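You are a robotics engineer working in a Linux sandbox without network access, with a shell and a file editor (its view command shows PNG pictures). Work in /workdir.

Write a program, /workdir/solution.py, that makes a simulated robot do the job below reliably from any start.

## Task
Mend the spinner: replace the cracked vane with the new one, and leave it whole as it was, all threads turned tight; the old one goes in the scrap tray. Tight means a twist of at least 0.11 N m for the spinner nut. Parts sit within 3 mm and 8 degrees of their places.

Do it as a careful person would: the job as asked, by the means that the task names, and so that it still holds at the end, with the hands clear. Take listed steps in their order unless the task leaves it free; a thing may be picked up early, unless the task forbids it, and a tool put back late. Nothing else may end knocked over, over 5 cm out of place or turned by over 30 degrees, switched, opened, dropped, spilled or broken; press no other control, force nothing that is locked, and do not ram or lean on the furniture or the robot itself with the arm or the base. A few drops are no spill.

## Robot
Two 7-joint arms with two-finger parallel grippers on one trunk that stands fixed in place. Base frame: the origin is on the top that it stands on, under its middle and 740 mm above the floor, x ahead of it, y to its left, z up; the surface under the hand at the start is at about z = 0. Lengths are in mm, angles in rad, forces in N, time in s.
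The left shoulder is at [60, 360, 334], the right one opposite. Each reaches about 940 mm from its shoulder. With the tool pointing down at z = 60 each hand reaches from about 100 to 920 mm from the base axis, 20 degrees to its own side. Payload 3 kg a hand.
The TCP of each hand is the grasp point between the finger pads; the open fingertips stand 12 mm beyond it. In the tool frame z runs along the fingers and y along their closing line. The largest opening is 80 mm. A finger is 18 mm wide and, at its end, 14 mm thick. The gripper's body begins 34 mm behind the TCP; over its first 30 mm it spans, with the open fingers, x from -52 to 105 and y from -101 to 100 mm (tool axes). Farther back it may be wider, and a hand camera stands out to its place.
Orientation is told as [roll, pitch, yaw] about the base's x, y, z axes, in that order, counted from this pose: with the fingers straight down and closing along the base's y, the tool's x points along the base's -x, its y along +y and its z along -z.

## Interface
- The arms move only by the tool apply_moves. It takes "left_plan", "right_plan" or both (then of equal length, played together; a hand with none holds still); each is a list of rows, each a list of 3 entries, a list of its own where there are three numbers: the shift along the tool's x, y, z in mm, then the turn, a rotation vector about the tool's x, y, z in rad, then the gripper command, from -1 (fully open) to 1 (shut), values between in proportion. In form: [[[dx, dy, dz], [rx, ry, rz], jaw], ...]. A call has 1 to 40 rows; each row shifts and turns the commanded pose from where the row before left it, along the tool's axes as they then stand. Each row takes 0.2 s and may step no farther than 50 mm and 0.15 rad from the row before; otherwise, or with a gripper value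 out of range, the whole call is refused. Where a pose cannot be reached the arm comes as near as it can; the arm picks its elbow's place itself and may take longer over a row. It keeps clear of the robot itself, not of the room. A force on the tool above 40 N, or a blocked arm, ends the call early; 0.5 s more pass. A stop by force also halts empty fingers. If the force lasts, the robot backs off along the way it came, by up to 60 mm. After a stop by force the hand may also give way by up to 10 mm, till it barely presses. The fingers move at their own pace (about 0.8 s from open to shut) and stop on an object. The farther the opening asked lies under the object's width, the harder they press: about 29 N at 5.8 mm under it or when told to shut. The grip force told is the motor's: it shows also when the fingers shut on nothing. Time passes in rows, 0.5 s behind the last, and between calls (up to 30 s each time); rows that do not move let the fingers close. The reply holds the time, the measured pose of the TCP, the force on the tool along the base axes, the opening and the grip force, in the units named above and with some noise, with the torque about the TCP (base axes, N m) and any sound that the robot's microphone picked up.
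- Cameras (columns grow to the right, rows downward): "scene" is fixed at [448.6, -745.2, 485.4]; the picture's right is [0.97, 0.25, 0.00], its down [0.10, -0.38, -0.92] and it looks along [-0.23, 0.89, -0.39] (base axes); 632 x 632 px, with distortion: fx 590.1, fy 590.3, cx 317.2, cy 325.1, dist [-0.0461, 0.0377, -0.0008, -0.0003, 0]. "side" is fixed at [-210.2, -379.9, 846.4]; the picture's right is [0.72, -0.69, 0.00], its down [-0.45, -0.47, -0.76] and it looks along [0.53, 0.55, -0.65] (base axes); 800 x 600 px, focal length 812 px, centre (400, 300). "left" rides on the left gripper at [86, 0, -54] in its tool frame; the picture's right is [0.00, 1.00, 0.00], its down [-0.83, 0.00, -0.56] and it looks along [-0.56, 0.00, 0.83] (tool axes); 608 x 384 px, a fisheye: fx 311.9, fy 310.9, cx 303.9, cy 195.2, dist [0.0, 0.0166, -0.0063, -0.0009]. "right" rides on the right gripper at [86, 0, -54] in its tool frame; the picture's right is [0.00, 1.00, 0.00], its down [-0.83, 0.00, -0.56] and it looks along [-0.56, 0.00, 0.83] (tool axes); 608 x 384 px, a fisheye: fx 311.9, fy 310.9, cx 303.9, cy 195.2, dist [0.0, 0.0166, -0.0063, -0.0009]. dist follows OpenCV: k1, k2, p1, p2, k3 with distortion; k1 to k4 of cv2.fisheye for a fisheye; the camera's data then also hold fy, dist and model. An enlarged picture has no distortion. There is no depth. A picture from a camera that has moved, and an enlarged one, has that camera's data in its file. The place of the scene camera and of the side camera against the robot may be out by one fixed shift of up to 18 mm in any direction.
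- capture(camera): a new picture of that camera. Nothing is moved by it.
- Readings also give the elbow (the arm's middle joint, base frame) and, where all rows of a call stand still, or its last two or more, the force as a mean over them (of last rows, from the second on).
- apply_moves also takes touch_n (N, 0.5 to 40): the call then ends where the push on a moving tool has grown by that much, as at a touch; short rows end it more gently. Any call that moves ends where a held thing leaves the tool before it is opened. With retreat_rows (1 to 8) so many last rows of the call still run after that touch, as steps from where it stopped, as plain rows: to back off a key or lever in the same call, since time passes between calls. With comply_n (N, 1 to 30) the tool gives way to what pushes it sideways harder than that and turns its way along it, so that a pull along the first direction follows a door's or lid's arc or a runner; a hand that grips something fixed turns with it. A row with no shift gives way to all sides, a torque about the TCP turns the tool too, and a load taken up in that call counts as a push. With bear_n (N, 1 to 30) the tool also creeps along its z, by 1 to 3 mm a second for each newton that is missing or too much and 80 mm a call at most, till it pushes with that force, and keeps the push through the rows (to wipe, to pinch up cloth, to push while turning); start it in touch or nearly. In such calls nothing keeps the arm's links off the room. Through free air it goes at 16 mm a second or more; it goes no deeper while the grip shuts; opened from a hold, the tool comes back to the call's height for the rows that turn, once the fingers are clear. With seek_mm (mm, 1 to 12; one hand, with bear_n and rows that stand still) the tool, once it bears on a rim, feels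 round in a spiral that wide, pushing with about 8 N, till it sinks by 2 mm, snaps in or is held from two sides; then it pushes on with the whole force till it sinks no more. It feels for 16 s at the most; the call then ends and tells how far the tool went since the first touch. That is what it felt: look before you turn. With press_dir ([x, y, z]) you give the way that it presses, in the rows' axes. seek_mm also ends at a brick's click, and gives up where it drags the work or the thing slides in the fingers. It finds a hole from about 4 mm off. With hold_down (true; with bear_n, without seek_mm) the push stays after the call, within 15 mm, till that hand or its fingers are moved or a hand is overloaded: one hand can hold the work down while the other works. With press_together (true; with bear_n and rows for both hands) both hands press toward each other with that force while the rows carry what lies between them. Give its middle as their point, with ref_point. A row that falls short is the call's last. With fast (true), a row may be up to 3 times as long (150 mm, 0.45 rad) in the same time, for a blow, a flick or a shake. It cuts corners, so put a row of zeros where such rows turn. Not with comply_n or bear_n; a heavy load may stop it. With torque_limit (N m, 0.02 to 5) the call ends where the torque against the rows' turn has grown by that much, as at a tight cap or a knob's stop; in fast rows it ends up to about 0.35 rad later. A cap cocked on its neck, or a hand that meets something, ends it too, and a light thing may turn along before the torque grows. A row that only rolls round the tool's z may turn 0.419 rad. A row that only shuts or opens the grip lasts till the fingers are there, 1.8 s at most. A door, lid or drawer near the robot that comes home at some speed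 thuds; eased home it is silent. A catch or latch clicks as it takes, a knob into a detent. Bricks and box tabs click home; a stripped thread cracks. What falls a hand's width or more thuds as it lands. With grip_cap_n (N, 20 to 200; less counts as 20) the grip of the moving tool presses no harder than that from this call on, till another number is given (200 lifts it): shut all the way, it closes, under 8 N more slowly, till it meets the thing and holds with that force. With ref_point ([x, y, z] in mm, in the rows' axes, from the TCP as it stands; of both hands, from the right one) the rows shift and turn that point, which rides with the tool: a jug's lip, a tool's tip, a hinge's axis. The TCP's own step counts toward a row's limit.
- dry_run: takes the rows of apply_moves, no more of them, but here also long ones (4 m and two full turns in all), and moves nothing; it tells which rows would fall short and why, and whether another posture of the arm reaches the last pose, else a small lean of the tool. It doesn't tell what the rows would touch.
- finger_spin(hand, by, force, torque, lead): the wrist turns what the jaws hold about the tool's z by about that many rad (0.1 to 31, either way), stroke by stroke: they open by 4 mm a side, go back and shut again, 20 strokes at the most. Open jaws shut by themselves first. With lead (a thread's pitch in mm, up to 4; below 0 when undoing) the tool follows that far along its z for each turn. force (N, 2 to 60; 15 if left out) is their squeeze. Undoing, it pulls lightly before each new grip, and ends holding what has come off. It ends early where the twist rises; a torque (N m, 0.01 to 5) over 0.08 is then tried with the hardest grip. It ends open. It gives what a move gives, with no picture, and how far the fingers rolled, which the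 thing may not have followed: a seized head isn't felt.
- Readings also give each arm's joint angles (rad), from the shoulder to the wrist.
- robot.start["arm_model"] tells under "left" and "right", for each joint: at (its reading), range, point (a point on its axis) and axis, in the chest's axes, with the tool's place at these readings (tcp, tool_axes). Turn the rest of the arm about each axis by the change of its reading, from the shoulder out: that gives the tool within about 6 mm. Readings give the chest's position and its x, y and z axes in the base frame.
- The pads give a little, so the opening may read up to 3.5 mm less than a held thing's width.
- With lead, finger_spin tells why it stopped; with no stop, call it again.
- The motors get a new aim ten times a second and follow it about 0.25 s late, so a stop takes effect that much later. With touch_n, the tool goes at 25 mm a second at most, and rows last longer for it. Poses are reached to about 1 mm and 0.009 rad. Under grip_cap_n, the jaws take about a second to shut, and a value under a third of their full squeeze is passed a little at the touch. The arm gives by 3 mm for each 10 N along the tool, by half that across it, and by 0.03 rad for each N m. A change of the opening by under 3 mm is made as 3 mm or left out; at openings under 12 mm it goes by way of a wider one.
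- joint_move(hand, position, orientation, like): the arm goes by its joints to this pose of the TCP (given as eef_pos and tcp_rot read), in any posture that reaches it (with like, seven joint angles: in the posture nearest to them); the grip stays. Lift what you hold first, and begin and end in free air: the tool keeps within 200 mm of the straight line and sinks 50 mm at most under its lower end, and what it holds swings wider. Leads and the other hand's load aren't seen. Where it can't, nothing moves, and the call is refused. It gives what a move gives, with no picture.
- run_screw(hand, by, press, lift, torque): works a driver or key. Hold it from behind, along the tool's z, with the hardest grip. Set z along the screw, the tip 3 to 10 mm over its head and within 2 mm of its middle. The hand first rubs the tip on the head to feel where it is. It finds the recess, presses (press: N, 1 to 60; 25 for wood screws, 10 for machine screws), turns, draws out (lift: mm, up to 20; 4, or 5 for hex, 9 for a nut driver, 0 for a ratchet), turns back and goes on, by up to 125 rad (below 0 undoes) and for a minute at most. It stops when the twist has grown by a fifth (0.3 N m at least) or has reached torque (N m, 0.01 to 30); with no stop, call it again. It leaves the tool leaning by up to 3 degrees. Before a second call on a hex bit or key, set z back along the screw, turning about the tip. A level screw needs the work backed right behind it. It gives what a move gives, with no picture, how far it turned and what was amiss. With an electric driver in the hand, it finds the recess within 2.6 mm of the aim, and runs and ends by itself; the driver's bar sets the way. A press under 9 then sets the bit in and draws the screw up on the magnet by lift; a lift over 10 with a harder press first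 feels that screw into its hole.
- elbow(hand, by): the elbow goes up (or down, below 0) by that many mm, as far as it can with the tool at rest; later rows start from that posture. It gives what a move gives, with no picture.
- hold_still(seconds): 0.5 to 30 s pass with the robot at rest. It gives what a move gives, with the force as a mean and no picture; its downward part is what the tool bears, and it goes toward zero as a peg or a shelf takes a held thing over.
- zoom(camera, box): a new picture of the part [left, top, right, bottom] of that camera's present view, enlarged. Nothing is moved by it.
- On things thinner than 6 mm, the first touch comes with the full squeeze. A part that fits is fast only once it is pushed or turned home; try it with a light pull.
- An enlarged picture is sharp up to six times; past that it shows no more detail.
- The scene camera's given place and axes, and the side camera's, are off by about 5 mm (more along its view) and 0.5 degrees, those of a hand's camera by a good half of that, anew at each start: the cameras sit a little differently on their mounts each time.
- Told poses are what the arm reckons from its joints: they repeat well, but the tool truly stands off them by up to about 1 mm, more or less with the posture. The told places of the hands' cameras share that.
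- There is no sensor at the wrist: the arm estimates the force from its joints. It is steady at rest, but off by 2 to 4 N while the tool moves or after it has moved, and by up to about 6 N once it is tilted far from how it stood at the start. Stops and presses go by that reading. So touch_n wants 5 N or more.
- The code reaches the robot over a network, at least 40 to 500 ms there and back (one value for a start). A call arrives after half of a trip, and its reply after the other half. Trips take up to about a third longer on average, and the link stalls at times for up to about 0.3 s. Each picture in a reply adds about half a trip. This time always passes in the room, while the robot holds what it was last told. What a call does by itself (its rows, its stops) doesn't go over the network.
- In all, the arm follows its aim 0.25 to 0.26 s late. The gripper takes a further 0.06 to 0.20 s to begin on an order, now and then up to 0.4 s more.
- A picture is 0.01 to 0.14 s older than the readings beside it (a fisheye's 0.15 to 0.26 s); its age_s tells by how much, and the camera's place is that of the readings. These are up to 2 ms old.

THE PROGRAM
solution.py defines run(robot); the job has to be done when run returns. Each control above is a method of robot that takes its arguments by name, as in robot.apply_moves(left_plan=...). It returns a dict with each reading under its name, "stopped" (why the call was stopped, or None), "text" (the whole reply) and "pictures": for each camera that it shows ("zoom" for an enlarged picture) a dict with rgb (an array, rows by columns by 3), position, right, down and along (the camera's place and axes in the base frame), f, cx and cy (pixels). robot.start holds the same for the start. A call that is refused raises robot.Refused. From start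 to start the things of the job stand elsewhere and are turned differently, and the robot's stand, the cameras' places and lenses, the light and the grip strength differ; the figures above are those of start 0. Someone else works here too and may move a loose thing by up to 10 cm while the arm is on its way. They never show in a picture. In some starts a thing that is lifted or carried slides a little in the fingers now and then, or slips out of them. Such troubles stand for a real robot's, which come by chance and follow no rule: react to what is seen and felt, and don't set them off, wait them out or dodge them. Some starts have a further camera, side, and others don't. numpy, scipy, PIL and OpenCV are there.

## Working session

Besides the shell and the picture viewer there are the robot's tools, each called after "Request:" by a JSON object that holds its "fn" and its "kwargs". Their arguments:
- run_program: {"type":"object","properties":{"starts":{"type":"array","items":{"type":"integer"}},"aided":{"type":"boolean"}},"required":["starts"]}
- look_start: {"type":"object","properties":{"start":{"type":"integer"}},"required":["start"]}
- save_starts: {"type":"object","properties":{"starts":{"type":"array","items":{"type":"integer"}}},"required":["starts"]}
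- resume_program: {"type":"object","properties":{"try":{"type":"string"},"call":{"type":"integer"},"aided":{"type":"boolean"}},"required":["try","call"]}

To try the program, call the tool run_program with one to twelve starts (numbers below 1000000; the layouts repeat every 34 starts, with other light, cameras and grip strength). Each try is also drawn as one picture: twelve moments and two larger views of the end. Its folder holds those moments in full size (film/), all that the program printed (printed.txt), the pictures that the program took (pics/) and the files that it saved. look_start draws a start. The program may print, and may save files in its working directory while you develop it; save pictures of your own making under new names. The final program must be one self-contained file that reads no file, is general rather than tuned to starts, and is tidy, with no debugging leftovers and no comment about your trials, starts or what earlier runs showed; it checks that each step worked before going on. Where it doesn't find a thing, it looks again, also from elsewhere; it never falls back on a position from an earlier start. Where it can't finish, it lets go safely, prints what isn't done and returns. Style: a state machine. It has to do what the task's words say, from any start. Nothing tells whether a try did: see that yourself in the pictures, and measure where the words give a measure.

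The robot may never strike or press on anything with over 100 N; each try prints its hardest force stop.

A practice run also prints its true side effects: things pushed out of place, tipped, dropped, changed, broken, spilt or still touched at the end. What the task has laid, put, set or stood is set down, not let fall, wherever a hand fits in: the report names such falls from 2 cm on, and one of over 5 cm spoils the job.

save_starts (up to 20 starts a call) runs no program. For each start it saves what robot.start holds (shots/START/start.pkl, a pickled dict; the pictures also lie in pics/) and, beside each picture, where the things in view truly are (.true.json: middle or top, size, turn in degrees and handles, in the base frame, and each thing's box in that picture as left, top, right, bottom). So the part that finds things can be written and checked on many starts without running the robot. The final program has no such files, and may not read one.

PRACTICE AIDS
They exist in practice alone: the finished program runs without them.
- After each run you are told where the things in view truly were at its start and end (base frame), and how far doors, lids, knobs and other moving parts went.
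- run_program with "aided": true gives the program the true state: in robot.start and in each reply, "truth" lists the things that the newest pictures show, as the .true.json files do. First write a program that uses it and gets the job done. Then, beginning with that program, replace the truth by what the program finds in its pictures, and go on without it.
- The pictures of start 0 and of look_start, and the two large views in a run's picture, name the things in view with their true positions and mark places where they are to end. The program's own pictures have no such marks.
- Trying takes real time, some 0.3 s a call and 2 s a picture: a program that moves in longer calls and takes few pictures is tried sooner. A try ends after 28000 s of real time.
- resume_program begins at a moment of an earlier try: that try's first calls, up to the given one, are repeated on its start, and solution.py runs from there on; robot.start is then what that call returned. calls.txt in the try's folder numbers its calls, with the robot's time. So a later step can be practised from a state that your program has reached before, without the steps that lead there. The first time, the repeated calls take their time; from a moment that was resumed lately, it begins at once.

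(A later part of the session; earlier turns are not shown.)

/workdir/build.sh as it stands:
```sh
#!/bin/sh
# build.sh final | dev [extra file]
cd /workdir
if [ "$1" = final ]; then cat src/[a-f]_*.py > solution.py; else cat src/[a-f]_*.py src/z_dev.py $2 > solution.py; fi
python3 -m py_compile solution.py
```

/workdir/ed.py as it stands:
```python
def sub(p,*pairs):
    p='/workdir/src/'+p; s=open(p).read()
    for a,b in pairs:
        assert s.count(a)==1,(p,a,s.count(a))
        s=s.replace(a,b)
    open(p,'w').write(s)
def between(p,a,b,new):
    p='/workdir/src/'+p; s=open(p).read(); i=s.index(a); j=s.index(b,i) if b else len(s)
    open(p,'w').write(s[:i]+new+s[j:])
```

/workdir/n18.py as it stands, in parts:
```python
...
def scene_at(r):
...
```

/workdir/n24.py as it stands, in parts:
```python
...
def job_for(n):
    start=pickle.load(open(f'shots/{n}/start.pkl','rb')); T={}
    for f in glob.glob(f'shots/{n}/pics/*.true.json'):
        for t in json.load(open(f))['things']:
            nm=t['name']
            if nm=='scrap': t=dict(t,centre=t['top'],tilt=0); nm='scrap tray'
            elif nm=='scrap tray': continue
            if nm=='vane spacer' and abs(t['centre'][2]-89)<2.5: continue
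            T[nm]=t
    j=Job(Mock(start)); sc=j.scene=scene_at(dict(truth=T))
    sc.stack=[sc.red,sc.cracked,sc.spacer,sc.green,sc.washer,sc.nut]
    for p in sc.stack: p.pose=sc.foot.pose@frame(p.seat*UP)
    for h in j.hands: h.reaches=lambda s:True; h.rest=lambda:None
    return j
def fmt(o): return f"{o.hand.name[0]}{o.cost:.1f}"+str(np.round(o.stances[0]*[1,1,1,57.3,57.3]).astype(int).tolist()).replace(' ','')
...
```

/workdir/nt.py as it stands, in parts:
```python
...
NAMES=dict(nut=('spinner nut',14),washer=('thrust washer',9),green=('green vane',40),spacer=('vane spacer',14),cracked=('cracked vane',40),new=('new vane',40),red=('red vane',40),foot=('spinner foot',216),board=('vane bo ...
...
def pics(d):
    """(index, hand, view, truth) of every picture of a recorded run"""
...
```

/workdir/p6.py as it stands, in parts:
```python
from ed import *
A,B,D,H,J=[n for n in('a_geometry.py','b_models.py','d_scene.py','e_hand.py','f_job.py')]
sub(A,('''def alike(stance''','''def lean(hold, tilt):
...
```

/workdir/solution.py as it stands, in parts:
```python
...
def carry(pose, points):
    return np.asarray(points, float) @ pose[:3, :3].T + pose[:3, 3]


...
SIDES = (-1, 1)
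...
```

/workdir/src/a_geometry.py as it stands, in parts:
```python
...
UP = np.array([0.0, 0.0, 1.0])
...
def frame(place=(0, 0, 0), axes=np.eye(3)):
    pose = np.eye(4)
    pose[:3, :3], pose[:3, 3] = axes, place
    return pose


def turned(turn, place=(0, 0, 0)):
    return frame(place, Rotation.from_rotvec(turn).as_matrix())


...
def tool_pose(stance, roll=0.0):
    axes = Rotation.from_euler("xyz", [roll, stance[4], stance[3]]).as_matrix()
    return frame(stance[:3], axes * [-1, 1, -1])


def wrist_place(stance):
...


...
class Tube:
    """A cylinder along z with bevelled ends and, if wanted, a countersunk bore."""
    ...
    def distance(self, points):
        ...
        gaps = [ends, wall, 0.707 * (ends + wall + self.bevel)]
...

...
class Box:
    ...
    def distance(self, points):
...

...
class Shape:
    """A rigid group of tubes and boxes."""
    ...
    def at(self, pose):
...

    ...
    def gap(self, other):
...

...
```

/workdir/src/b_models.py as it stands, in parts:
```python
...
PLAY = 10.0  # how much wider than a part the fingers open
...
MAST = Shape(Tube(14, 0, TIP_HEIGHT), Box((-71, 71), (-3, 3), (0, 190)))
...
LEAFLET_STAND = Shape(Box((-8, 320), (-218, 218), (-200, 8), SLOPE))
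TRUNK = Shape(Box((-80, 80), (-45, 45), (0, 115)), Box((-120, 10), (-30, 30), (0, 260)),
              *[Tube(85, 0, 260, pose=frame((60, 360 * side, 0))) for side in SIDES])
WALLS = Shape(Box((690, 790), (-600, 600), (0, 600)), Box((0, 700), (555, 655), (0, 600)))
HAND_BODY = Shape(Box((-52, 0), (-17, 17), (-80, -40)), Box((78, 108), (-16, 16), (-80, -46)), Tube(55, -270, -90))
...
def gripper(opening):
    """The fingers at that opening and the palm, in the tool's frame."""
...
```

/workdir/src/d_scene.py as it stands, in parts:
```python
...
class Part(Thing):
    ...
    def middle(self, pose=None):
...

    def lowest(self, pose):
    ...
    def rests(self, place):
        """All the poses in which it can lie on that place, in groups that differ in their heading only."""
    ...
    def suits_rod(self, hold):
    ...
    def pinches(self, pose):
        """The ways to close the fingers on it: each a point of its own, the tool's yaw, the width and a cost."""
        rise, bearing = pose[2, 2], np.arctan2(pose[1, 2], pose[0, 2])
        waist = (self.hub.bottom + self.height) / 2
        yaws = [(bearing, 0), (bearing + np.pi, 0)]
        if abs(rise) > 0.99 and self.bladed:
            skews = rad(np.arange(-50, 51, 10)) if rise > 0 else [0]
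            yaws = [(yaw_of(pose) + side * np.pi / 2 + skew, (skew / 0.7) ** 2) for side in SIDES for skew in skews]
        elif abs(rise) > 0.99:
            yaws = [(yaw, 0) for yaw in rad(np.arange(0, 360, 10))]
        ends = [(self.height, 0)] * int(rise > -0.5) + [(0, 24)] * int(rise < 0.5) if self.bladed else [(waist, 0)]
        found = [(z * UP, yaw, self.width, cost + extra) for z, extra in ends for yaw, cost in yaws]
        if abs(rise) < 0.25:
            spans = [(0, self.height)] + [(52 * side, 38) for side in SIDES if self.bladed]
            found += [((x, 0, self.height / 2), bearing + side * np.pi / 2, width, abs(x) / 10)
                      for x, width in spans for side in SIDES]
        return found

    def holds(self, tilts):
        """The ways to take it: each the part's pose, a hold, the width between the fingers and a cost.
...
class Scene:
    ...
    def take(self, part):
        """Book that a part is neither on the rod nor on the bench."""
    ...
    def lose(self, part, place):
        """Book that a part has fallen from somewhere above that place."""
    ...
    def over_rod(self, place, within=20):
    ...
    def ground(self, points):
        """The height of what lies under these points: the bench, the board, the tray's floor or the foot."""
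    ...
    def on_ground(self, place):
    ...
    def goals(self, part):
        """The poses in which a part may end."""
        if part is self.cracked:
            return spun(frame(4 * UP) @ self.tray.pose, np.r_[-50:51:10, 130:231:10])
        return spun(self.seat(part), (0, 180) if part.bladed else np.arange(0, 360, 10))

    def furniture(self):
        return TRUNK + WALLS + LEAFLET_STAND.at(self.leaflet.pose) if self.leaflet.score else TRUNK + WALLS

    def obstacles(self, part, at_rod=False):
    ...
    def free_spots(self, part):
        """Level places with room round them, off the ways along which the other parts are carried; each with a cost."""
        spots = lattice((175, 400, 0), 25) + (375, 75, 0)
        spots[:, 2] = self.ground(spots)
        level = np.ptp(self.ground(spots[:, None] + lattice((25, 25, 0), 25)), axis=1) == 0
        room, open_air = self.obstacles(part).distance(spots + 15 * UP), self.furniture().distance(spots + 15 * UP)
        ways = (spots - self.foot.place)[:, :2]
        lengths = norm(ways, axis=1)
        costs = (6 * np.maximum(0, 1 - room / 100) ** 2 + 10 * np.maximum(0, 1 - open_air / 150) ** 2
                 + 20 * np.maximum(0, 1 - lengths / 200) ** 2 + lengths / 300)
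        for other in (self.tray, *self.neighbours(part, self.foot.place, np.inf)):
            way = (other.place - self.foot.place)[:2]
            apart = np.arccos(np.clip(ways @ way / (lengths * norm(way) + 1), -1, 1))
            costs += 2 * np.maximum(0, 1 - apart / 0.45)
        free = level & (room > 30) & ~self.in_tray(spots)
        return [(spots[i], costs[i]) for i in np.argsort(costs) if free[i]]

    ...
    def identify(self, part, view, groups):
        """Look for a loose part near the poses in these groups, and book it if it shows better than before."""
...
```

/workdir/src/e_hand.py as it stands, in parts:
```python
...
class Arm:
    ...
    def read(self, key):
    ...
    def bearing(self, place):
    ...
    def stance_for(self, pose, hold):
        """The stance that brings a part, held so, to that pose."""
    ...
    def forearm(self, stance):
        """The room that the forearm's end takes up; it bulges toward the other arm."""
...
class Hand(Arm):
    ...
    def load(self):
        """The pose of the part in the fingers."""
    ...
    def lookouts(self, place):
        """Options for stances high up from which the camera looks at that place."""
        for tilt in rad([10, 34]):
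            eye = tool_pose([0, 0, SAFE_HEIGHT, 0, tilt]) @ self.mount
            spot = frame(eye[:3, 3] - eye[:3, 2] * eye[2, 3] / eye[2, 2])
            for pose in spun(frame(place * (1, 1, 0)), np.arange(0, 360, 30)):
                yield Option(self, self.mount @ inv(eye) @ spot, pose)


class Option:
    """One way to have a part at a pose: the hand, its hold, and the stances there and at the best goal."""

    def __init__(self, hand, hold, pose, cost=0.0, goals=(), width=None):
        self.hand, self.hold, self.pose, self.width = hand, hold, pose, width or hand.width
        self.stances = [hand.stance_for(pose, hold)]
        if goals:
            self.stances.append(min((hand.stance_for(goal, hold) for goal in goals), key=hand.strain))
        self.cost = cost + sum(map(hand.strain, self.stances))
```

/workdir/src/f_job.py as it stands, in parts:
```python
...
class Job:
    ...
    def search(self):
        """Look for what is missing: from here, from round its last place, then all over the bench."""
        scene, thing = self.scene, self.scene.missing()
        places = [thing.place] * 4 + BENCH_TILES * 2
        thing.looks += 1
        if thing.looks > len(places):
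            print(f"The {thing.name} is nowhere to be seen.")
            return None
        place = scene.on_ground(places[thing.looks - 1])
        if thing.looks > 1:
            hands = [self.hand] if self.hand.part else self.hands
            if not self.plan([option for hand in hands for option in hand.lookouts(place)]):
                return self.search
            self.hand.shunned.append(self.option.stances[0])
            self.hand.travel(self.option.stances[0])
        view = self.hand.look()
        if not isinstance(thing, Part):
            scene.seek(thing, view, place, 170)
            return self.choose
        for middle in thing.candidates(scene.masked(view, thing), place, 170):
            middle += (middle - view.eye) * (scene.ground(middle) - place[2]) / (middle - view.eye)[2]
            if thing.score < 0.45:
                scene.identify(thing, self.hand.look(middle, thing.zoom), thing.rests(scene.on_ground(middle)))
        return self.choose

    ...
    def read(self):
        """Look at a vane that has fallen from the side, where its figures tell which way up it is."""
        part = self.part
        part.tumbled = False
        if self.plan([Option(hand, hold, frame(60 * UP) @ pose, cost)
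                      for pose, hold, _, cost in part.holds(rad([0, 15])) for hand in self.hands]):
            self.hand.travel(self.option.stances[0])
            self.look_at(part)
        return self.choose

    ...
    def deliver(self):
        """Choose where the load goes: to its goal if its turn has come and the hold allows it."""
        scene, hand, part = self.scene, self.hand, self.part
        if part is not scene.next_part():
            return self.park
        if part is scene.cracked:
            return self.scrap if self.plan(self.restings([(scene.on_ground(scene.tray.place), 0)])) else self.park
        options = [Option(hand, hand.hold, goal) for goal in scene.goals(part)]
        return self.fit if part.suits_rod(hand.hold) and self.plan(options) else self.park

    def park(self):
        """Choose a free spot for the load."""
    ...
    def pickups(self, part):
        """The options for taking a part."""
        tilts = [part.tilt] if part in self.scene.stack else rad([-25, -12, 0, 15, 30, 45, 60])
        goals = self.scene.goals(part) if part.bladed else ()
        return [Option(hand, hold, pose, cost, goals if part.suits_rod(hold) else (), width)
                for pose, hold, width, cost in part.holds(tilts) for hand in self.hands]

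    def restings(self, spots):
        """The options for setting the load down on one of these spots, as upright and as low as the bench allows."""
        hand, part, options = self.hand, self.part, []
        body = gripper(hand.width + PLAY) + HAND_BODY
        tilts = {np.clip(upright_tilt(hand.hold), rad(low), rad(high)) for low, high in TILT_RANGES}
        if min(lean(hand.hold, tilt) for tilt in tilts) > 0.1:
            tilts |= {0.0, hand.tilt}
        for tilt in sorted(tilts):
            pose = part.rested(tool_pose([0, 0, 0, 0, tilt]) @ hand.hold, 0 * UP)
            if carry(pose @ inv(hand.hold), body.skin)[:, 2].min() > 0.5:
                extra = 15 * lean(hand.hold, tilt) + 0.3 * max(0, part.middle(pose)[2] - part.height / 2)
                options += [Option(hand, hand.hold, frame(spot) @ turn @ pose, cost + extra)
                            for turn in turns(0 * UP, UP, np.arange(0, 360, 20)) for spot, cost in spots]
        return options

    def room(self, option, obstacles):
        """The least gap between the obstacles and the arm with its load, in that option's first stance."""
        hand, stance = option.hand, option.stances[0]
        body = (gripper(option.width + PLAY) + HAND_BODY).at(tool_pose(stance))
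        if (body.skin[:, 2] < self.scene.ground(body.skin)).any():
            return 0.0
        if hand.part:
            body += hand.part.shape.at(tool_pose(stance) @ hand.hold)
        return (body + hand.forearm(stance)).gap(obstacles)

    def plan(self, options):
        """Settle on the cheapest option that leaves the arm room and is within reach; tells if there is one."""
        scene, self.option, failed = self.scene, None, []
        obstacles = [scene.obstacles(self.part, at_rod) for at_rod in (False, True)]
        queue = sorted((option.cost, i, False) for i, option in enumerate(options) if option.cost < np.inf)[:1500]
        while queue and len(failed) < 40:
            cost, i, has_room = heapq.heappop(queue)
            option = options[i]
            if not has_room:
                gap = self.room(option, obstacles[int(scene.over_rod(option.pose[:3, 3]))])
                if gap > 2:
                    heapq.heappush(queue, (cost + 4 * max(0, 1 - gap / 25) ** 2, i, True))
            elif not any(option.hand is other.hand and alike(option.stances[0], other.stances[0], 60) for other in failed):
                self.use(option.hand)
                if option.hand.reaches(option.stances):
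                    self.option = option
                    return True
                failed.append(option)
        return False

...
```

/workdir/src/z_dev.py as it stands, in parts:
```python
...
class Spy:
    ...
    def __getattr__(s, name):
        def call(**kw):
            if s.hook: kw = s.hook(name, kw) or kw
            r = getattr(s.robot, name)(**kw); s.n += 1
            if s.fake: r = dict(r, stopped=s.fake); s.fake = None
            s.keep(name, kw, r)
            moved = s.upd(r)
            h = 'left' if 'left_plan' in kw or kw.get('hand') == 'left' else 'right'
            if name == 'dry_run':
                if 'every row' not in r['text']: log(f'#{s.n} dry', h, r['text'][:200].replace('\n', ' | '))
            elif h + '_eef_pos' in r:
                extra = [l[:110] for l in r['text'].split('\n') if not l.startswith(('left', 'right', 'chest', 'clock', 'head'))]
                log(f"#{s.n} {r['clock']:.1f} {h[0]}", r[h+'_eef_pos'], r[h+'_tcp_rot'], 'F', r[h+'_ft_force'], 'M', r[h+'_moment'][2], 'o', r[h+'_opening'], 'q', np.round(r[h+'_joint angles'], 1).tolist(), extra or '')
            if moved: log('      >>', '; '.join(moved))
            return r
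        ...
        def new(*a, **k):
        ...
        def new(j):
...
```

View /workdir/my/s1.png

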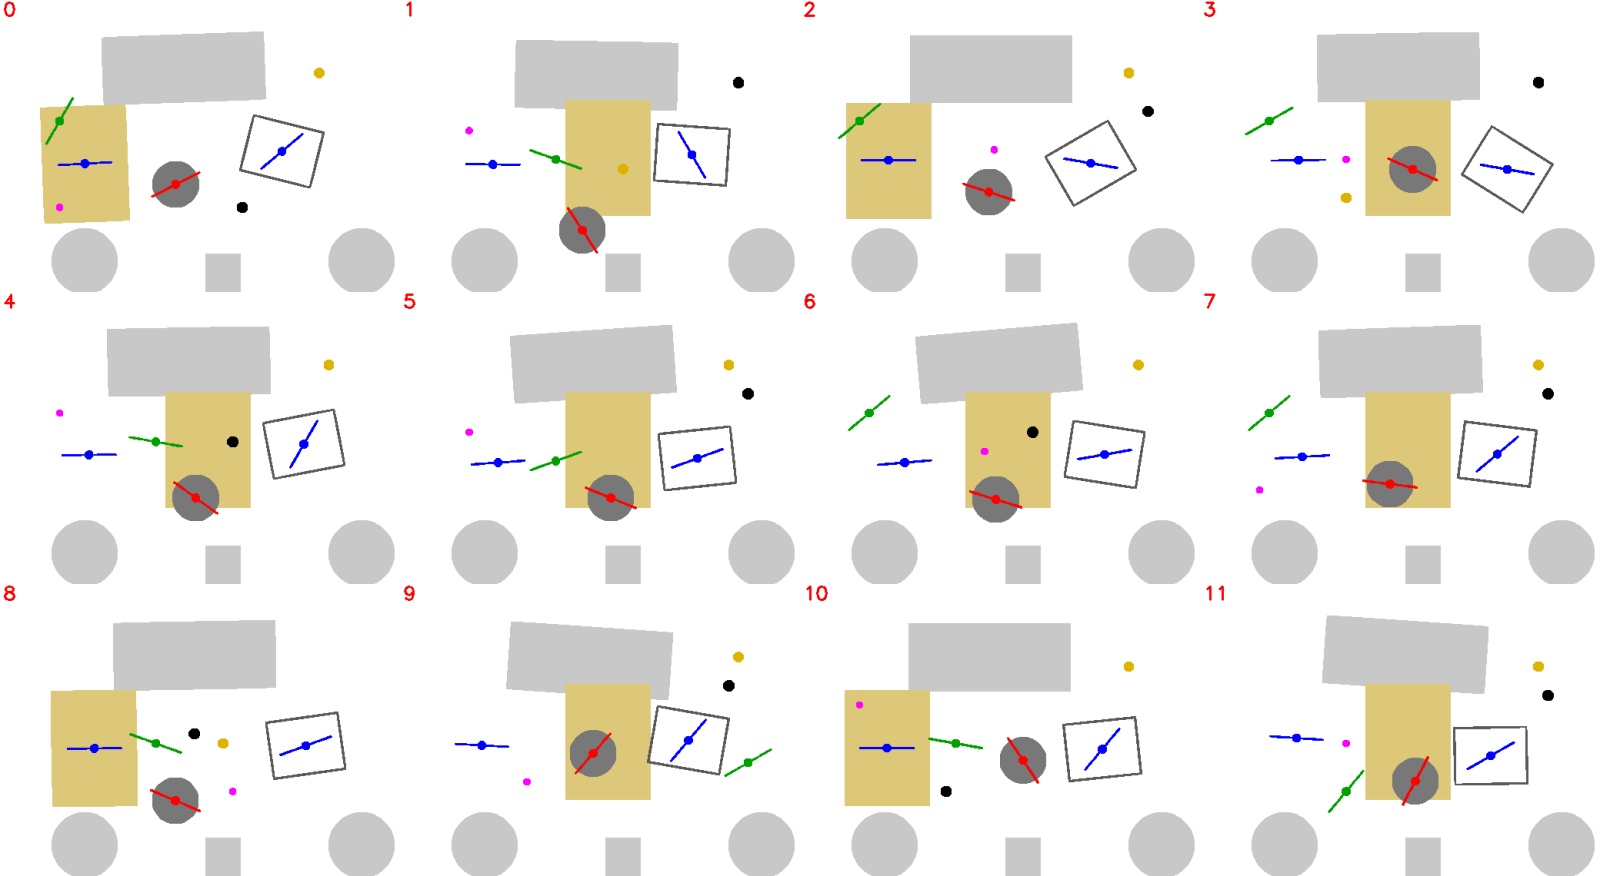

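```bash
cd /workdir && python3 - <<'E'
from ed import *
sub('d_scene.py',('+ 20 * np.maximum(0, 1 - lengths / 200) ** 2 + lengths / 300)','+ 30 * np.maximum(0, 1 - lengths / 170) ** 2 + lengths / 80)'),('costs += 2 * np.maximum','costs += 1.5 * np.maximum'))
s=open('n24.py').read().replace("    for h in j.hands:","    if not sc.board.score: sc.board.pose=frame(sc.new.place*(1,1,0),sc.new.pose[:3,:3])@turned(np.pi/2*UP); sc.board.score=1\n    for h in j.hands:")
open('n24.py','w').write(s)
E
rm my/s1.png; python3 n24.py $(seq 0 23) | cut -c1-200
```

```text
0 6s nut r0.1>3.4[200,-25,13,160,0] was r0.0>5.9[250,-50,13,180,0] gre l2.2>5.7[377,24,41,-40,45] spa l0.2>6.7[377,426,25,20,45] cra r1.8>0.3[348,-152,45,40,45] new l2.8>1.6 spa l0.1>0.2 gre l2.6>0.6 
1 5s nut r0.0>2.5[300,25,13,100,0] was r0.0>4.9[200,-50,13,120,0] gre l1.1>2.5[302,149,41,-20,45] spa l0.5>5.8[327,74,16,-20,45] cra l4.3>4.4[338,-181,45,-60,45] new l1.0>0.5 spa l0.3>0.5 gre l0.7>0.5
2 6s nut r0.0>4.5[200,-50,13,120,0] was r0.0>6.1[525,-275,13,20,0] gre l0.6>5.0[377,149,41,-40,45] spa l0.1>6.6[427,426,25,20,45] cra r2.2>0.1[317,-175,45,20,45] new l0.9>0.3 spa l0.2>0.1 gre l0.8>0.2
3 3s nut r0.1>2.4[225,175,13,100,0] was r0.1>4.9[500,-300,13,60,0] gre l0.6>4.9[352,176,41,20,45] spa l0.3>8.0[402,401,25,20,45] cra r2.0>0.3[301,-218,45,20,45] new l0.7>0.4 spa l0.1>0.3 gre l1.3>0.3 
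4 7s nut r0.1>3.4[350,-25,13,100,0] was r0.1>5.1[200,-75,13,120,0] gre l0.4>3.7[352,124,41,-40,45] spa l0.1>7.1[202,275,25,0,45] cra r2.7>0.1[346,-209,45,20,45] new l0.7>0.3 spa l1.5>0.1 gre l0.5>0.3 
5 11s nut r0.3>6.0[525,-275,13,60,0] was r0.3>8.4[450,-275,13,0,0] gre l0.5>3.6[302,175,41,0,45] spa l0.1>5.1[352,49,16,-40,45] cra r2.1>1.0[308,-191,45,60,45] new l1.0>0.3 spa l0.7>0.1 gre l0.9>0.1 w
6 6s nut r0.1>4.0[350,-50,13,80,0] was r0.1>5.5[200,-75,13,120,0] gre l0.8>3.2[327,149,41,-20,45] spa l0.1>6.2[402,401,24,20,45] cra r2.2>0.5[319,-211,45,40,45] new l1.1>0.5 spa l0.1>0.1 gre l0.6>0.3 
7 7s nut r0.0>5.2[200,-75,13,120,0] was r0.0>6.4[525,-300,13,60,0] gre l0.8>5.4[352,24,41,-40,45] spa l0.1>5.9[427,401,24,20,45] cra r1.9>1.0[319,-191,45,60,45] new l1.1>0.6 spa l0.2>0.1 gre l1.3>0.3 
8 3s nut r0.0>2.7[325,25,13,100,0] was r0.0>4.1[225,-25,13,100,0] gre l1.5>2.8[327,149,41,-20,45] spa l0.6>7.2[377,401,25,20,45] cra r3.0>1.2[320,-213,45,60,45] new l1.5>0.8 spa l0.1>0.6 gre l1.0>0.6 
9 4s nut r0.0>4.0[200,-50,13,140,0] was r0.0>5.3[525,-275,13,60,0] gre r2.6>6.5[227,226,41,40,45] spa l0.1>6.7[326,225,17,0,40] cra r1.4>0.3[335,-169,45,40,45] new l3.2>2.2 spa l0.2>0.1 gre r5.5>1.3 w
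10 3s nut r0.3>3.4[225,200,13,100,0] was r0.3>4.5[500,-275,13,20,0] gre l0.8>4.2[327,175,41,0,45] spa l0.4>5.7[202,125,16,0,45] cra r2.2>0.2[312,-205,45,20,45] new l0.9>0.4 spa l1.8>0.4 gre l0.6>0.5 w
11 8s nut r0.3>5.8[500,-300,13,60,0] was r0.4>6.6[275,250,21,180,0] gre r0.7>5.2[202,176,41,40,45] spa l0.1>3.5[327,149,16,-20,45] cra r0.5>0.2[295,-175,45,20,45] new l1.8>1.2 spa l0.1>0.1 gre r3.0>0.
12 12s nut r0.5>5.5[375,75,13,60,0] was r0.6>5.5[350,-25,13,100,0] gre r1.8>4.5[252,126,41,40,45] spa r0.3>7.9[427,-326,16,-20,45] cra r1.4>0.2[317,-164,45,40,45] new l2.7>1.1 spa r0.2>0.3 gre l1.9>1.
13 8s nut r0.0>4.7[200,-75,13,120,0] was r0.0>7.1[525,-300,13,100,0] gre l1.3>3.7[352,149,41,-20,45] spa l0.1>7.1[377,376,25,20,45] cra r1.5>0.9[343,-162,45,60,45] new l1.5>0.7 spa l0.1>0.1 gre l1.0>0
14 4s nut r0.2>2.9[200,200,13,120,0] was r0.2>5.5[500,-300,13,40,0] gre l0.4>3.8[327,175,41,0,45] spa l0.1>9.1[427,401,25,20,45] cra r2.0>0.3[309,-189,45,40,45] new l0.8>0.3 spa l0.2>0.1 gre l0.6>0.2 
15 2s nut r0.2>2.6[225,0,13,120,0] was r0.2>3.1[225,200,13,100,0] gre l1.8>3.2[201,98,41,-60,45] spa l0.1>4.7[427,426,25,20,45] cra r2.3>0.1[344,-208,45,20,45] new l2.4>1.3 spa l0.2>0.1 gre l1.7>0.4 w
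16 3s nut r0.0>3.6[225,-50,13,100,0] was r0.0>4.3[300,-25,13,100,0] gre l1.4>5.4[352,24,41,-40,45] spa l0.2>5.5[427,401,24,20,45] cra r1.9>0.1[325,-210,45,20,45] new l1.7>1.2 spa l0.2>0.2 gre l1.7>0.7
17 2s nut r0.0>2.2[225,125,13,100,0] was r0.0>3.0[200,25,13,140,0] gre r1.8>3.9[200,-48,41,80,45] spa l0.7>5.3[427,351,24,20,45] cra r1.2>0.2[308,-219,45,20,45] new l2.7>1.6 spa l0.2>0.7 gre r1.4>0.9 
18 17s nut r0.3>6.4[525,-275,13,60,0] was r0.3>8.4[450,-300,13,0,0] gre r0.7>5.6[302,151,41,40,45] spa l0.1>8.1[377,401,25,20,45] cra r0.5>0.4[324,-192,45,40,45] new l3.4>6.1[277,274,50,-20,45] new l3
19 3s nut l0.1>3.7[225,-150,13,-180,0] was l0.1>4.9[200,75,13,-160,0] gre r1.2>6.5[202,201,50,40,45] spa r0.5>7.2[501,-327,16,-60,45] cra r0.8>0.2[349,-234,45,20,45] new l1.5>0.8 spa r1.3>0.5 gre l3.0
20 4s nut r0.2>2.7[225,0,13,120,0] was r0.2>3.3[200,200,13,120,0] gre l1.9>4.2[201,73,41,-60,45] spa l0.1>7.3[377,326,24,20,45] cra r2.3>0.8[315,-168,45,60,45] new l3.1>1.4 spa l0.2>0.1 gre l1.6>0.5 w
21 7s nut r0.0>4.2[275,-25,13,100,0] was r0.0>5.2[200,-50,13,120,0] gre r1.9>4.9[327,76,41,20,45] spa l0.3>4.2[327,200,16,0,45] cra r1.1>0.9[330,-180,45,60,45] new l3.7>3.4[277,274,49,-20,45] new l3.6
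22 5s nut r0.0>3.9[350,25,13,100,0] was r0.0>5.8[325,-25,13,80,0] gre l0.8>3.6[352,174,41,-40,45] spa l0.3>7.5[427,401,25,20,45] cra r2.9>0.7[291,-163,45,60,45] new l1.0>0.6 spa l0.2>0.3 gre l0.8>0.4 
23 12s nut r0.5>5.2[375,-50,13,40,0] was r0.5>6.7[525,-275,13,20,0] gre l0.5>2.8[327,99,41,-20,45] spa l0.1>4.6[227,200,16,0,45] cra r2.3>0.5[351,-215,45,40,45] new l1.0>0.3 spa l1.3>0.1 gre l0.6>0.1 
```

View /workdir/my/s1.png

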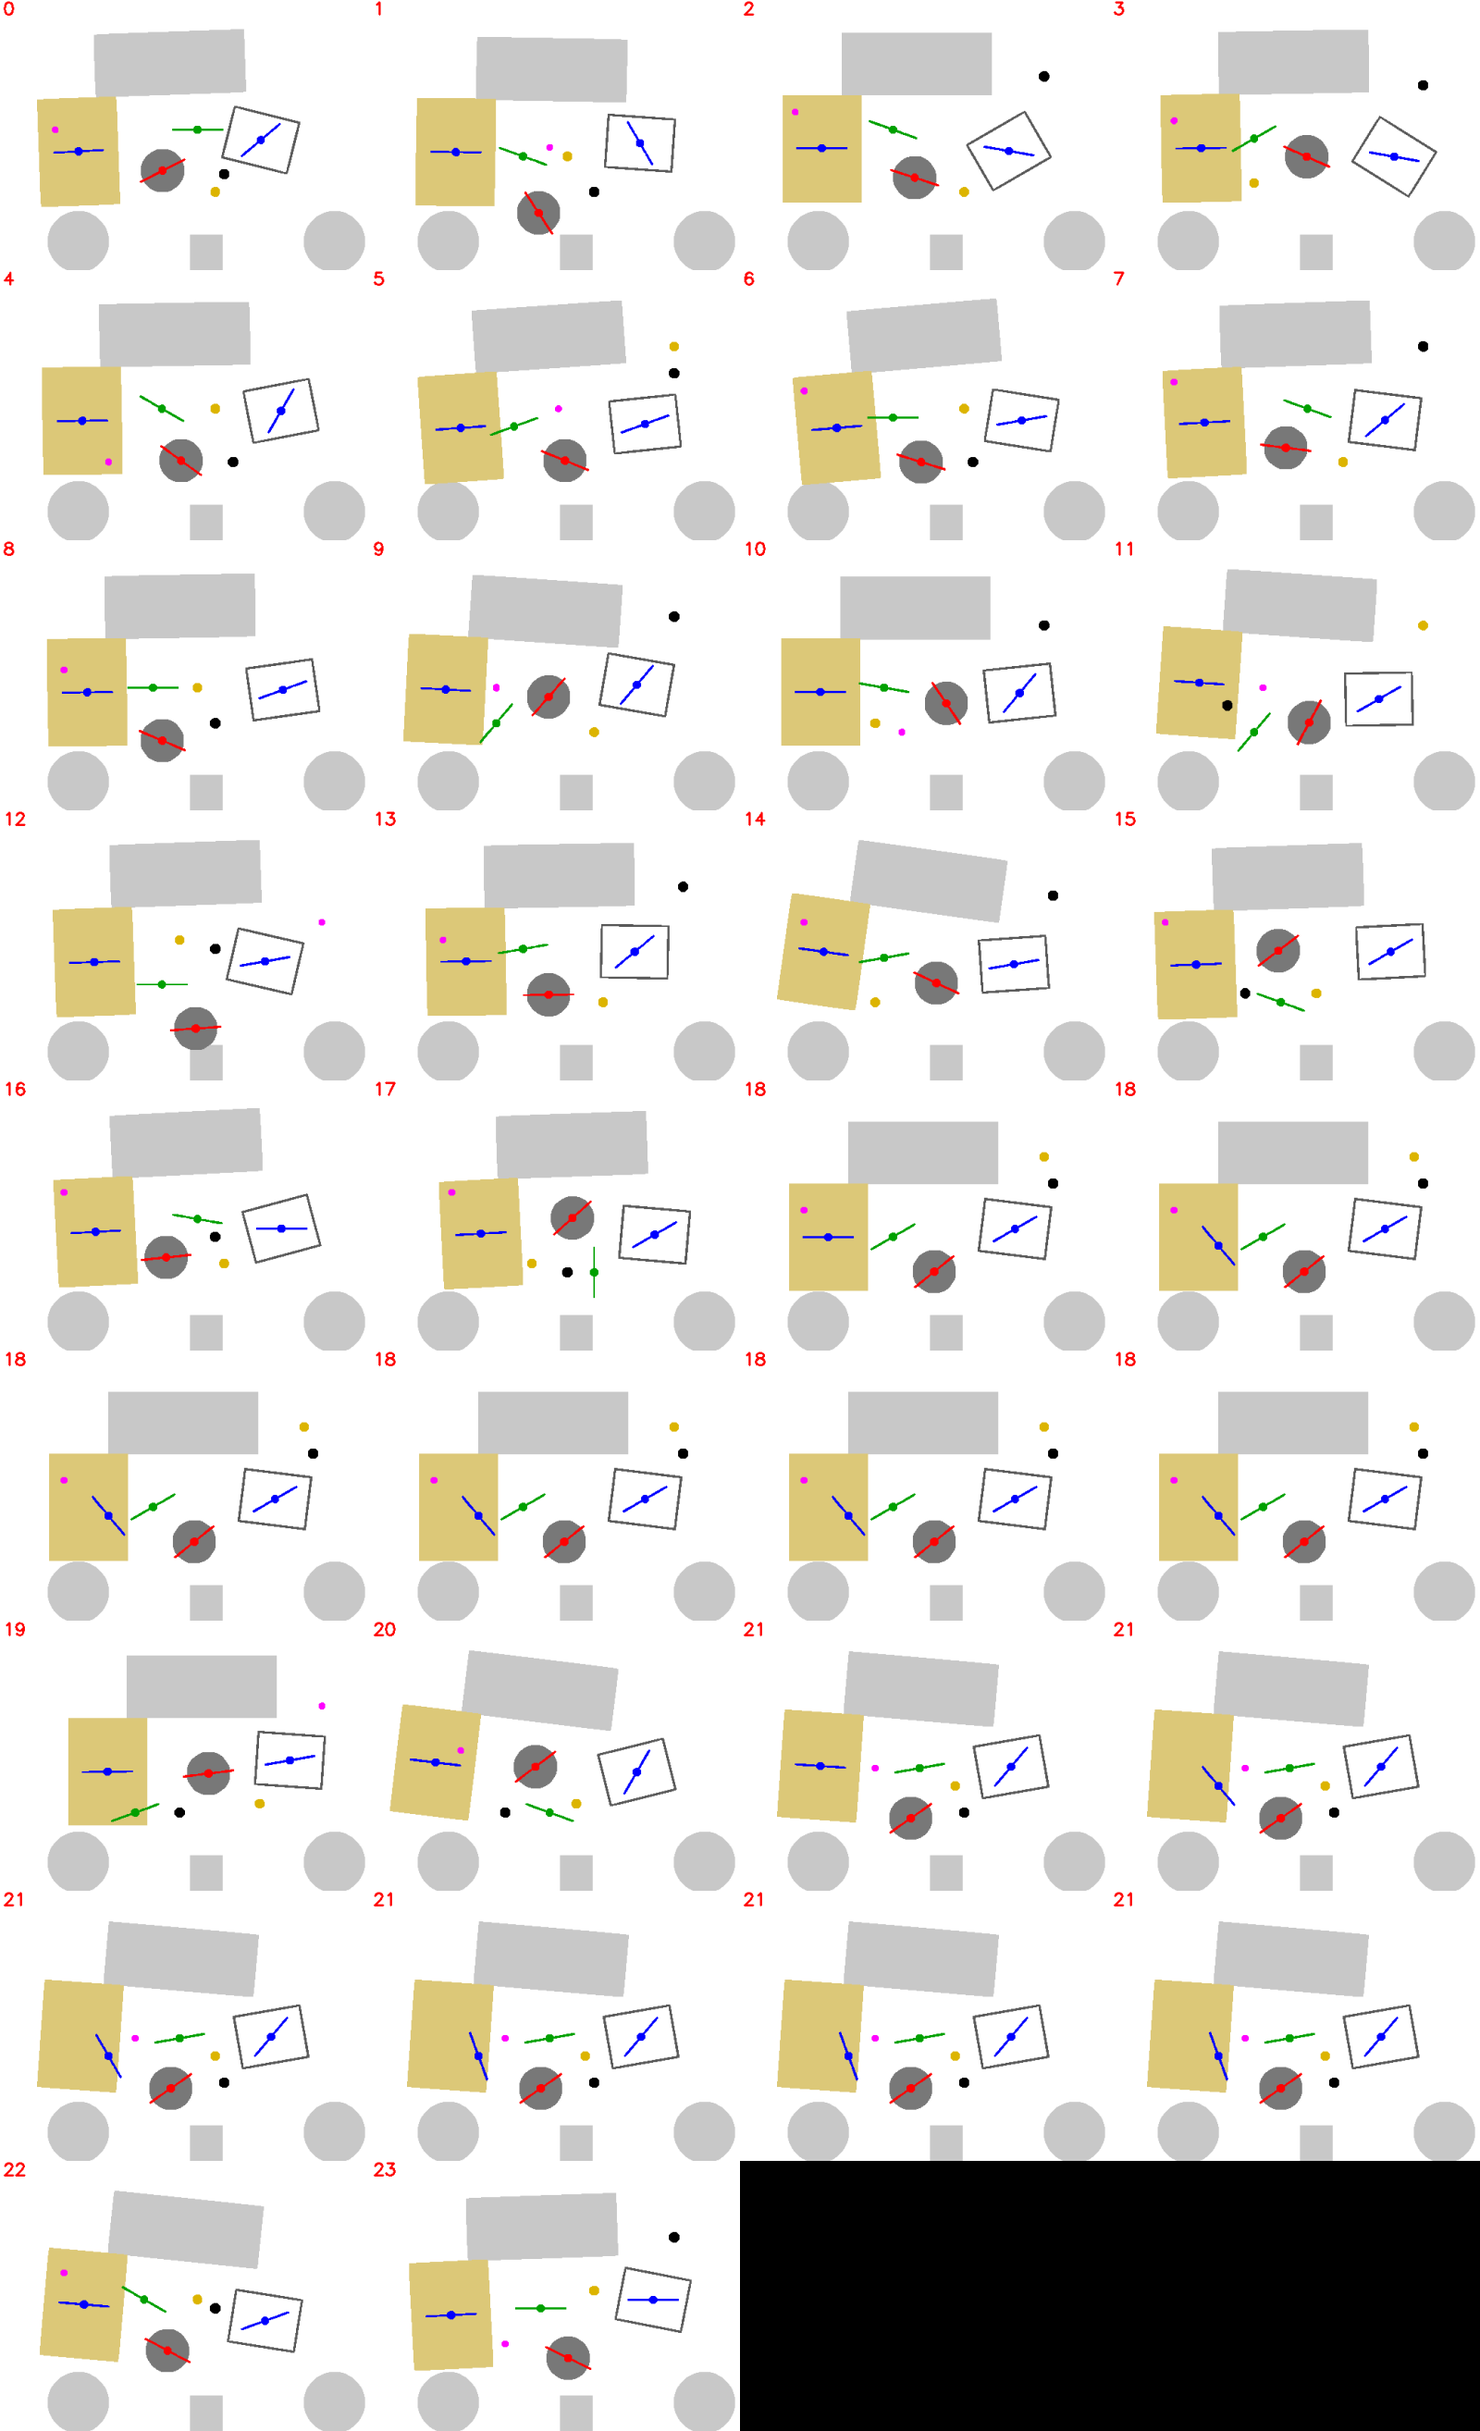

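```bash
cd /workdir && cat > p7.py <<'E'
from ed import *
between('e_hand.py','class Option','','''class Option:
    """One way to have a part at a pose, and later at a goal: the hand, its hold, and its stances there."""

    def __init__(self, hand, hold, poses, cost=0.0, width=None):
        self.hand, self.hold, self.poses, self.width = hand, hold, poses, width or hand.width
        self.stances = [hand.stance_for(pose, hold) for pose in poses]
        self.pose, self.stance = poses[0], self.stances[0]
        self.cost = cost + sum(map(hand.strain, self.stances))
''')
sub('e_hand.py',('@ spot, pose)','@ spot, [pose])'))
sub('d_scene.py',('np.r_[-50:51:10, 130:231:10]','(-40, 0, 40, 140, 180, 220)'))
s=open('src/f_job.py').read().replace('self.option.stances[0]','self.option.stance').replace('option.stances[0], other.stances[0]','option.stance, other.stance'); open('src/f_job.py','w').write(s)
sub('f_job.py',('hold, frame(60 * UP) @ pose, cost)','hold, [frame(60 * UP) @ pose], cost)'),
('Option(hand, hand.hold, goal) for','Option(hand, hand.hold, [goal]) for'),
('frame(spot) @ turn @ pose, cost','[frame(spot) @ turn @ pose], cost'),
('''        goals = self.scene.goals(part) if part.bladed else ()
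        return [Option(hand, hold, pose, cost, goals if part.suits_rod(hold) else (), width)
                for pose, hold, width, cost in part.holds(tilts) for hand in self.hands]
''','''        goals = [[goal] for goal in self.scene.goals(part)]
        return [Option(hand, hold, [pose, *goal], cost, width)
                for pose, hold, width, cost in part.holds(tilts) for hand in self.hands
                for goal in (goals if part.bladed and part.suits_rod(hold) else [[]])]
'''),
('''                gap = self.room(option, obstacles[int(scene.over_rod(option.pose[:3, 3]))])
''','''                gap = min(self.room(option, stance, obstacles[int(scene.over_rod(pose[:3, 3]))])
                          for pose, stance in zip(option.poses, option.stances))
'''),
('4 * max(0, 1 - gap / 25) ** 2','5 * max(0, 1 - gap / 35) ** 2'))
between('f_job.py','    def room','    def plan','''    def room(self, option, stance, obstacles):
        """The least gap between the obstacles and the arm with its load, in one of that option's stances."""
        hand, tool = option.hand, tool_pose(stance)
        body = (gripper(option.width + PLAY) + HAND_BODY).at(tool)
        if hand.part:
            body += hand.part.shape.at(frame(UP) @ tool @ hand.hold)
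        if (body.skin[:, 2] < self.scene.ground(body.skin)).any():
            return 0.0
        return (body + hand.forearm(stance)).gap(obstacles)

''')
E
python3 p7.py; python3 n24.py 1 9 11 12 18 19 21 | sed 's/\[[^]]*\]//g' | cut -c1-200
```

```text
1 8s nut r0.0>2.5 was r0.0>4.9 gre l1.1>2.8 spa l0.6>7.8 cra r2.5>0.1 new l1.0>0.5 spa l0.1>0.6 gre l0.7>0.5 was r1.2>0.0 nut r0.1>0.0
9 9s nut r0.0>4.0 was r0.0>5.4 gre r2.6>6.9 spa l0.1>7.0 cra r1.5>0.3 new l3.2>2.2 spa l0.2>0.1 gre r4.9>1.3 was r0.1>0.0 nut r1.3>0.0
11 10s nut r0.3>5.8 was r0.4>6.6 gre r0.7>5.2 spa l0.1>3.5 cra r0.6>0.2 new l1.9>0.8 spa l0.1>0.1 gre r3.0>0.3 was r1.9>0.8 nut r0.1>0.3
12 15s nut r0.5>5.5 was r0.6>5.5 gre r1.9>4.6 spa r0.5>7.9 cra r1.8>0.2 new l2.7>1.1 spa r0.2>0.5 gre r3.3>0.7 was r0.1>0.2 nut l0.1>1.0
18 16s nut r0.3>6.4 was r0.3>8.1 gre r0.7>5.7 spa l0.1>7.7 cra r0.8>0.4 new l4.7>1.9 spa l0.1>0.1 gre r2.7>0.4 was r1.6>0.3 nut r0.1>0.3
19 5s nut l0.1>3.7 was l0.1>5.0 gre r1.2>6.5 spa r0.5>7.2 cra r0.8>0.2 new l1.5>0.8 spa r1.8>0.5 gre l3.0>0.8 was l1.7>0.1 nut l0.2>0.1
21 11s nut r0.0>4.2 was r0.0>5.2 gre r1.9>5.7 spa l0.3>5.4 cra r2.6>0.9 new l5.0>3.0 spa l0.9>0.3 gre r3.6>1.0 was r1.2>0.0 nut r0.4>0.0
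```

```bash
cd /workdir && cat > n25.py <<'E'
from n24 import *
j=job_for(18); sc=j.scene; sc.stack=[sc.red]; j.part=p=sc.new
for o in sorted(j.pickups(p),key=lambda o:o.cost)[:4]:
    st=o.stances[-1]; body=(gripper(31.5)+HAND_BODY).at(tool_pose(st))
    print(np.round(st*[1,1,1,57.3,57.3]),round(o.cost,1),'trunk',body.gap(TRUNK).round(),o.hand.forearm(st).gap(TRUNK).round(),'all',j.room(o,st,sc.obstacles(p,True)).round())
for d,idx,k in [('016_start13',120,'cracked'),('016_start14',191,'new'),('016_start15',111,'cracked'),('016_start17',None,'washer'),('016_start21',181,'green')]:
    j=job_for(int(d[9:]))
    for i,h,v,T in pics('runs/'+d):
        if i==(idx or 220):
            sc=j.scene=scene_at(T); p=j.part=getattr(sc,k); t=T['truth'][NAMES[k][0]]; sc.take(p); sc.loose.append(p)
            if idx: sc.lose(p,np.array(t['centre'],float)); sc.identify(p,v,p.rests(sc.on_ground(np.array(t['centre'],float))))
            t0=time.time(); opts=j.pickups(p); ok=j.plan(opts)
            print(d,k,t['centre'],round(p.score,2),p.middle().round(),len(opts),f'{time.time()-t0:.1f}s',ok and (fmt(j.option),j.option.width,inv(j.option.hold)[:3,3].round().tolist(),round(j.room(j.option,j.option.stance,sc.obstacles(p)),1)))
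            if ok:
                h=j.hand; o=j.option; h.hold,h.width,p.pose,h.part=o.hold,o.width,o.pose,p; h.tilt=o.stance[4]; sc.take(p); st=j.deliver()
                if st==j.park: st=j.park()
                print('    ->',st.__name__,fmt(j.option),'lean',np.degrees(np.arccos(j.option.pose[2,2])).round(),p.middle(j.option.pose).round())
            break
E
python3 n25.py
```

```text
[ 201.   32.  137. -111.   45.] 3.4 trunk 23.0 -24.0 all -24.0
[ 201.   32.  137. -121.   45.] 3.4 trunk 30.0 -37.0 all -37.0
[ 202.   32.  137. -101.   45.] 3.7 trunk 22.0 -9.0 all -9.0
[ 201.   33.  137. -131.   45.] 3.8 trunk 30.0 -37.0 all -37.0Traceback (most recent call last):
  File "/workdir/n25.py", line 8, in <module>
    for i,h,v,T in pics('runs/'+d):
                   ~~~~^^^^^^^^^^^
  File "/workdir/nt.py", line 84, in pics
    yield i,h,h.picture(),truths(rp.rec,i+1)
              ~~~~~~~~~^^
  File "/workdir/src/e_hand.py", line 191, in picture
    view.hide(gripper(self.read("opening")), self.tool_in(view))
              ~~~~~~~^^^^^^^^^^^^^^^^^^^^^^
TypeError: unhashable type: 'numpy.ndarray'
```

```bash
cd /workdir && python3 - <<'E'
from ed import *
sub('e_hand.py',('gripper(self.read("opening"))','gripper(float(self.read("opening")))'))
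sub('d_scene.py',('return TRUNK + WALLS + LEAFLET_STAND.at(self.leaflet.pose) if self.leaflet.score else TRUNK + WALLS','return WALLS + LEAFLET_STAND.at(self.leaflet.pose) if self.leaflet.score else WALLS'),
('room, open_air = self.obstacles(part).distance(spots + 15 * UP), self.furniture().distance(spots + 15 * UP)','room, open_air = [(shape + TRUNK).distance(spots + 15 * UP) for shape in (self.obstacles(part), self.furniture())]'))
sub('f_job.py',('return (body + hand.forearm(stance)).gap(obstacles)','return min(body.gap(TRUNK), (body + hand.forearm(stance)).gap(obstacles))'))
E
python3 n25.py | tail -n +5
```

```text
016_start13 cracked [296.0, -100.0, 24.0] 0.54 [296. -99.  25.] 280 1.1s ('r36.3[301,-50,37,84,-12]', 38, [51.0, 1.0, 20.0], np.float64(5.5))
    -> scrap r24.1[351,-114,17,80,0] lean 90.0 [ 342. -164.   15.]
016_start14 new [327.0, 159.0, 51.0] 0.31 [327. 159.  46.] 140 0.3s ('l33.0[328,160,45,-102,-25]', 40, [1.0, 0.0, 20.0], np.float64(14.1))
    -> set_down l31.9[549,426,11,-40,0] lean 91.0 [550. 425.  11.]
016_start15 cracked [292.0, -146.0, 23.0] 0.55 [ 294. -145.   24.] 280 0.8s ('l34.1[258,-109,35,-46,0]', 38, [-51.0, 2.0, 20.0], np.float64(12.7))
    -> scrap l23.2[333,-160,35,-80,0] lean 87.0 [ 342. -209.   24.]
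016_start17 washer [325.0, -4.0, 21.0] 1 [325.  -4.  21.] 504 2.4s ('l14.7[323,-6,32,-130,60]', 27.5, [2.0, -0.0, 15.0], np.float64(3.8))
    -> set_down l6.6[200,24,18,-80,50] lean 10.0 [200.  25.   7.]
016_start21 green [266.0, 105.0, 11.0] 0.46 [265. 106.  11.] 140 0.3s False
```

```bash
cd /workdir && cat >> n25.py <<'E'
print('rod',sc.foot.place,[(q.name,q.middle().round()) for q in sc.loose])
seen=set()
for o in sorted(opts,key=lambda o:o.cost):
    if o.cost==np.inf or abs(o.stance[4])>.6: continue
    body=(gripper(o.width+PLAY)+HAND_BODY).at(tool_pose(o.stance)); f=o.hand.forearm(o.stance); M=MAST.at(sc.foot.pose)
    r=[(body.skin[:,2]-sc.ground(body.skin)).min(),body.gap(M),f.gap(M),body.gap(sc.nut.shape.at(sc.nut.pose))]
    if min(r)>-12: print(fmt(o),o.width,np.round(r))
print(j.plan([o for o in (setattr(j,'part',sc.nut) or j.pickups(sc.nut))]),fmt(j.option))
E
sed -i "s/for d,idx,k in \[.*\]:/for d,idx,k in [('016_start21',181,'green')]:/" n25.py; python3 n25.py | tail -n +6 | head -30
```

```text
rod [184. 100.   0.] [('cracked vane', array([ 332., -179.,   24.])), ('washer', array([300.,  -1.,   5.])), ('nut', array([274., 148.,   7.])), ('green vane', array([265., 106.,  11.]))]
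l9.0[281,120,16,-138,-25] 21.5 [  4.  36. -11.  -6.]
l17.7[281,120,17,42,30] 21.5 [ 4. 14. -3. -6.]
r36.3[300,66,16,132,-25] 38 [ 4. 21. -7. 45.]
True r8.7[276,149,16,40,45]
```

```bash
cd /workdir && python3 - <<'E'
from ed import *
between('e_hand.py','        wrist = wrist_place(stance)\n        return Shape(Box((-190','    @property\n    def twisted','''        wrist = wrist_place(stance)
        pose = turned(self.bearing(wrist) * UP, wrist)
        return Shape(Box((-150, 0), (-65, 65), (-55, 55), pose), Box((-165, -30), (0, -132 * self.side), (-55, 55), pose))

''')
E
python3 n25.py | tail -n +5 | head; cat > n26.py <<'E'
from n24 import *
A,hits=pickle.load(open('my/arm.pkl','rb')); j=job_for(0); out=[]
for d,l,r,F,L in hits:
    r=np.array(r); h=j.left if r[0]>0 else j.right
    if norm(r[6:9]-np.r_[F[:2],217])<200: out.append((d[9:],int(h.forearm(r[1:6]).gap(Shape(Tube(8,0,217)).at(frame(np.r_[F[:2],0]))))))
print(sorted(set(out)))
E
python3 n26.py
```

```text
016_start21 green [266.0, 105.0, 11.0] 0.46 [265. 106.  11.] 140 0.3s ('l35.1[301,66,16,-48,45]', 38, [52.0, -13.0, 20.0], np.float64(11.0))
    -> set_down l27.0[340,241,29,-40,40] lean 90.0 [300. 275.  19.]
rod [184. 100.   0.] [('cracked vane', array([ 332., -179.,   24.])), ('washer', array([300.,  -1.,   5.])), ('nut', array([274., 148.,   7.]))]
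l9.0[281,120,16,-138,-25] 21.5 [ 4. 36. -7. -6.]
l17.7[281,120,17,42,30] 21.5 [ 4. 14.  2. -6.]
r36.3[300,66,16,132,-25] 38 [ 4. 21. -4. 45.]
True r8.7[276,149,16,30,45]
[('12', -29), ('12', -28), ('12', -24), ('12', -23), ('12', -10), ('12', -9), ('12', -8), ('12', 15), ('12', 17), ('12', 34), ('13', -22), ('13', -5), ('13', 86), ('18', -17), ('18', -16), ('18', -6), ('21', 7), ('21', 15), ('21', 26), ('22', 5), ('22', 6), ('22', 7), ('22', 15), ('22', 16), ('23', -39), ('23', -18), ('23', -16), ('23', -14), ('23', -12), ('23', -11), ('23', -7), ('23', -6), ('23', -5), ('23', -4), ('23', -1), ('23', 7), ('23', 27), ('23', 32), ('23', 33), ('23', 34), ('23', 35)]
```

```bash
cd /workdir && python3 - <<'E'
from ed import *
sub('d_scene.py',('''            spans = [(0, self.height)] + [(52 * side, 38) for side in SIDES if self.bladed]
''','''            paddles = [x for x in (-52, 52) if self.bladed and carry(pose, (x, 0, 20))[2] > self.lowest(pose) + 6]
            spans = [(0, self.height)] + [(x, 38) for x in paddles]
'''))
sub('z_dev.py',("        if name == 'dry_run':","        if name == 'dry_run':"))
E
./build.sh dev x3.py && python3 -m pyflakes solution.py 2>&1 | head -5; python3 -c "import ast;ast.parse(open('solution.py').read())"
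```

```text
python3.13: No module named pyflakes
```

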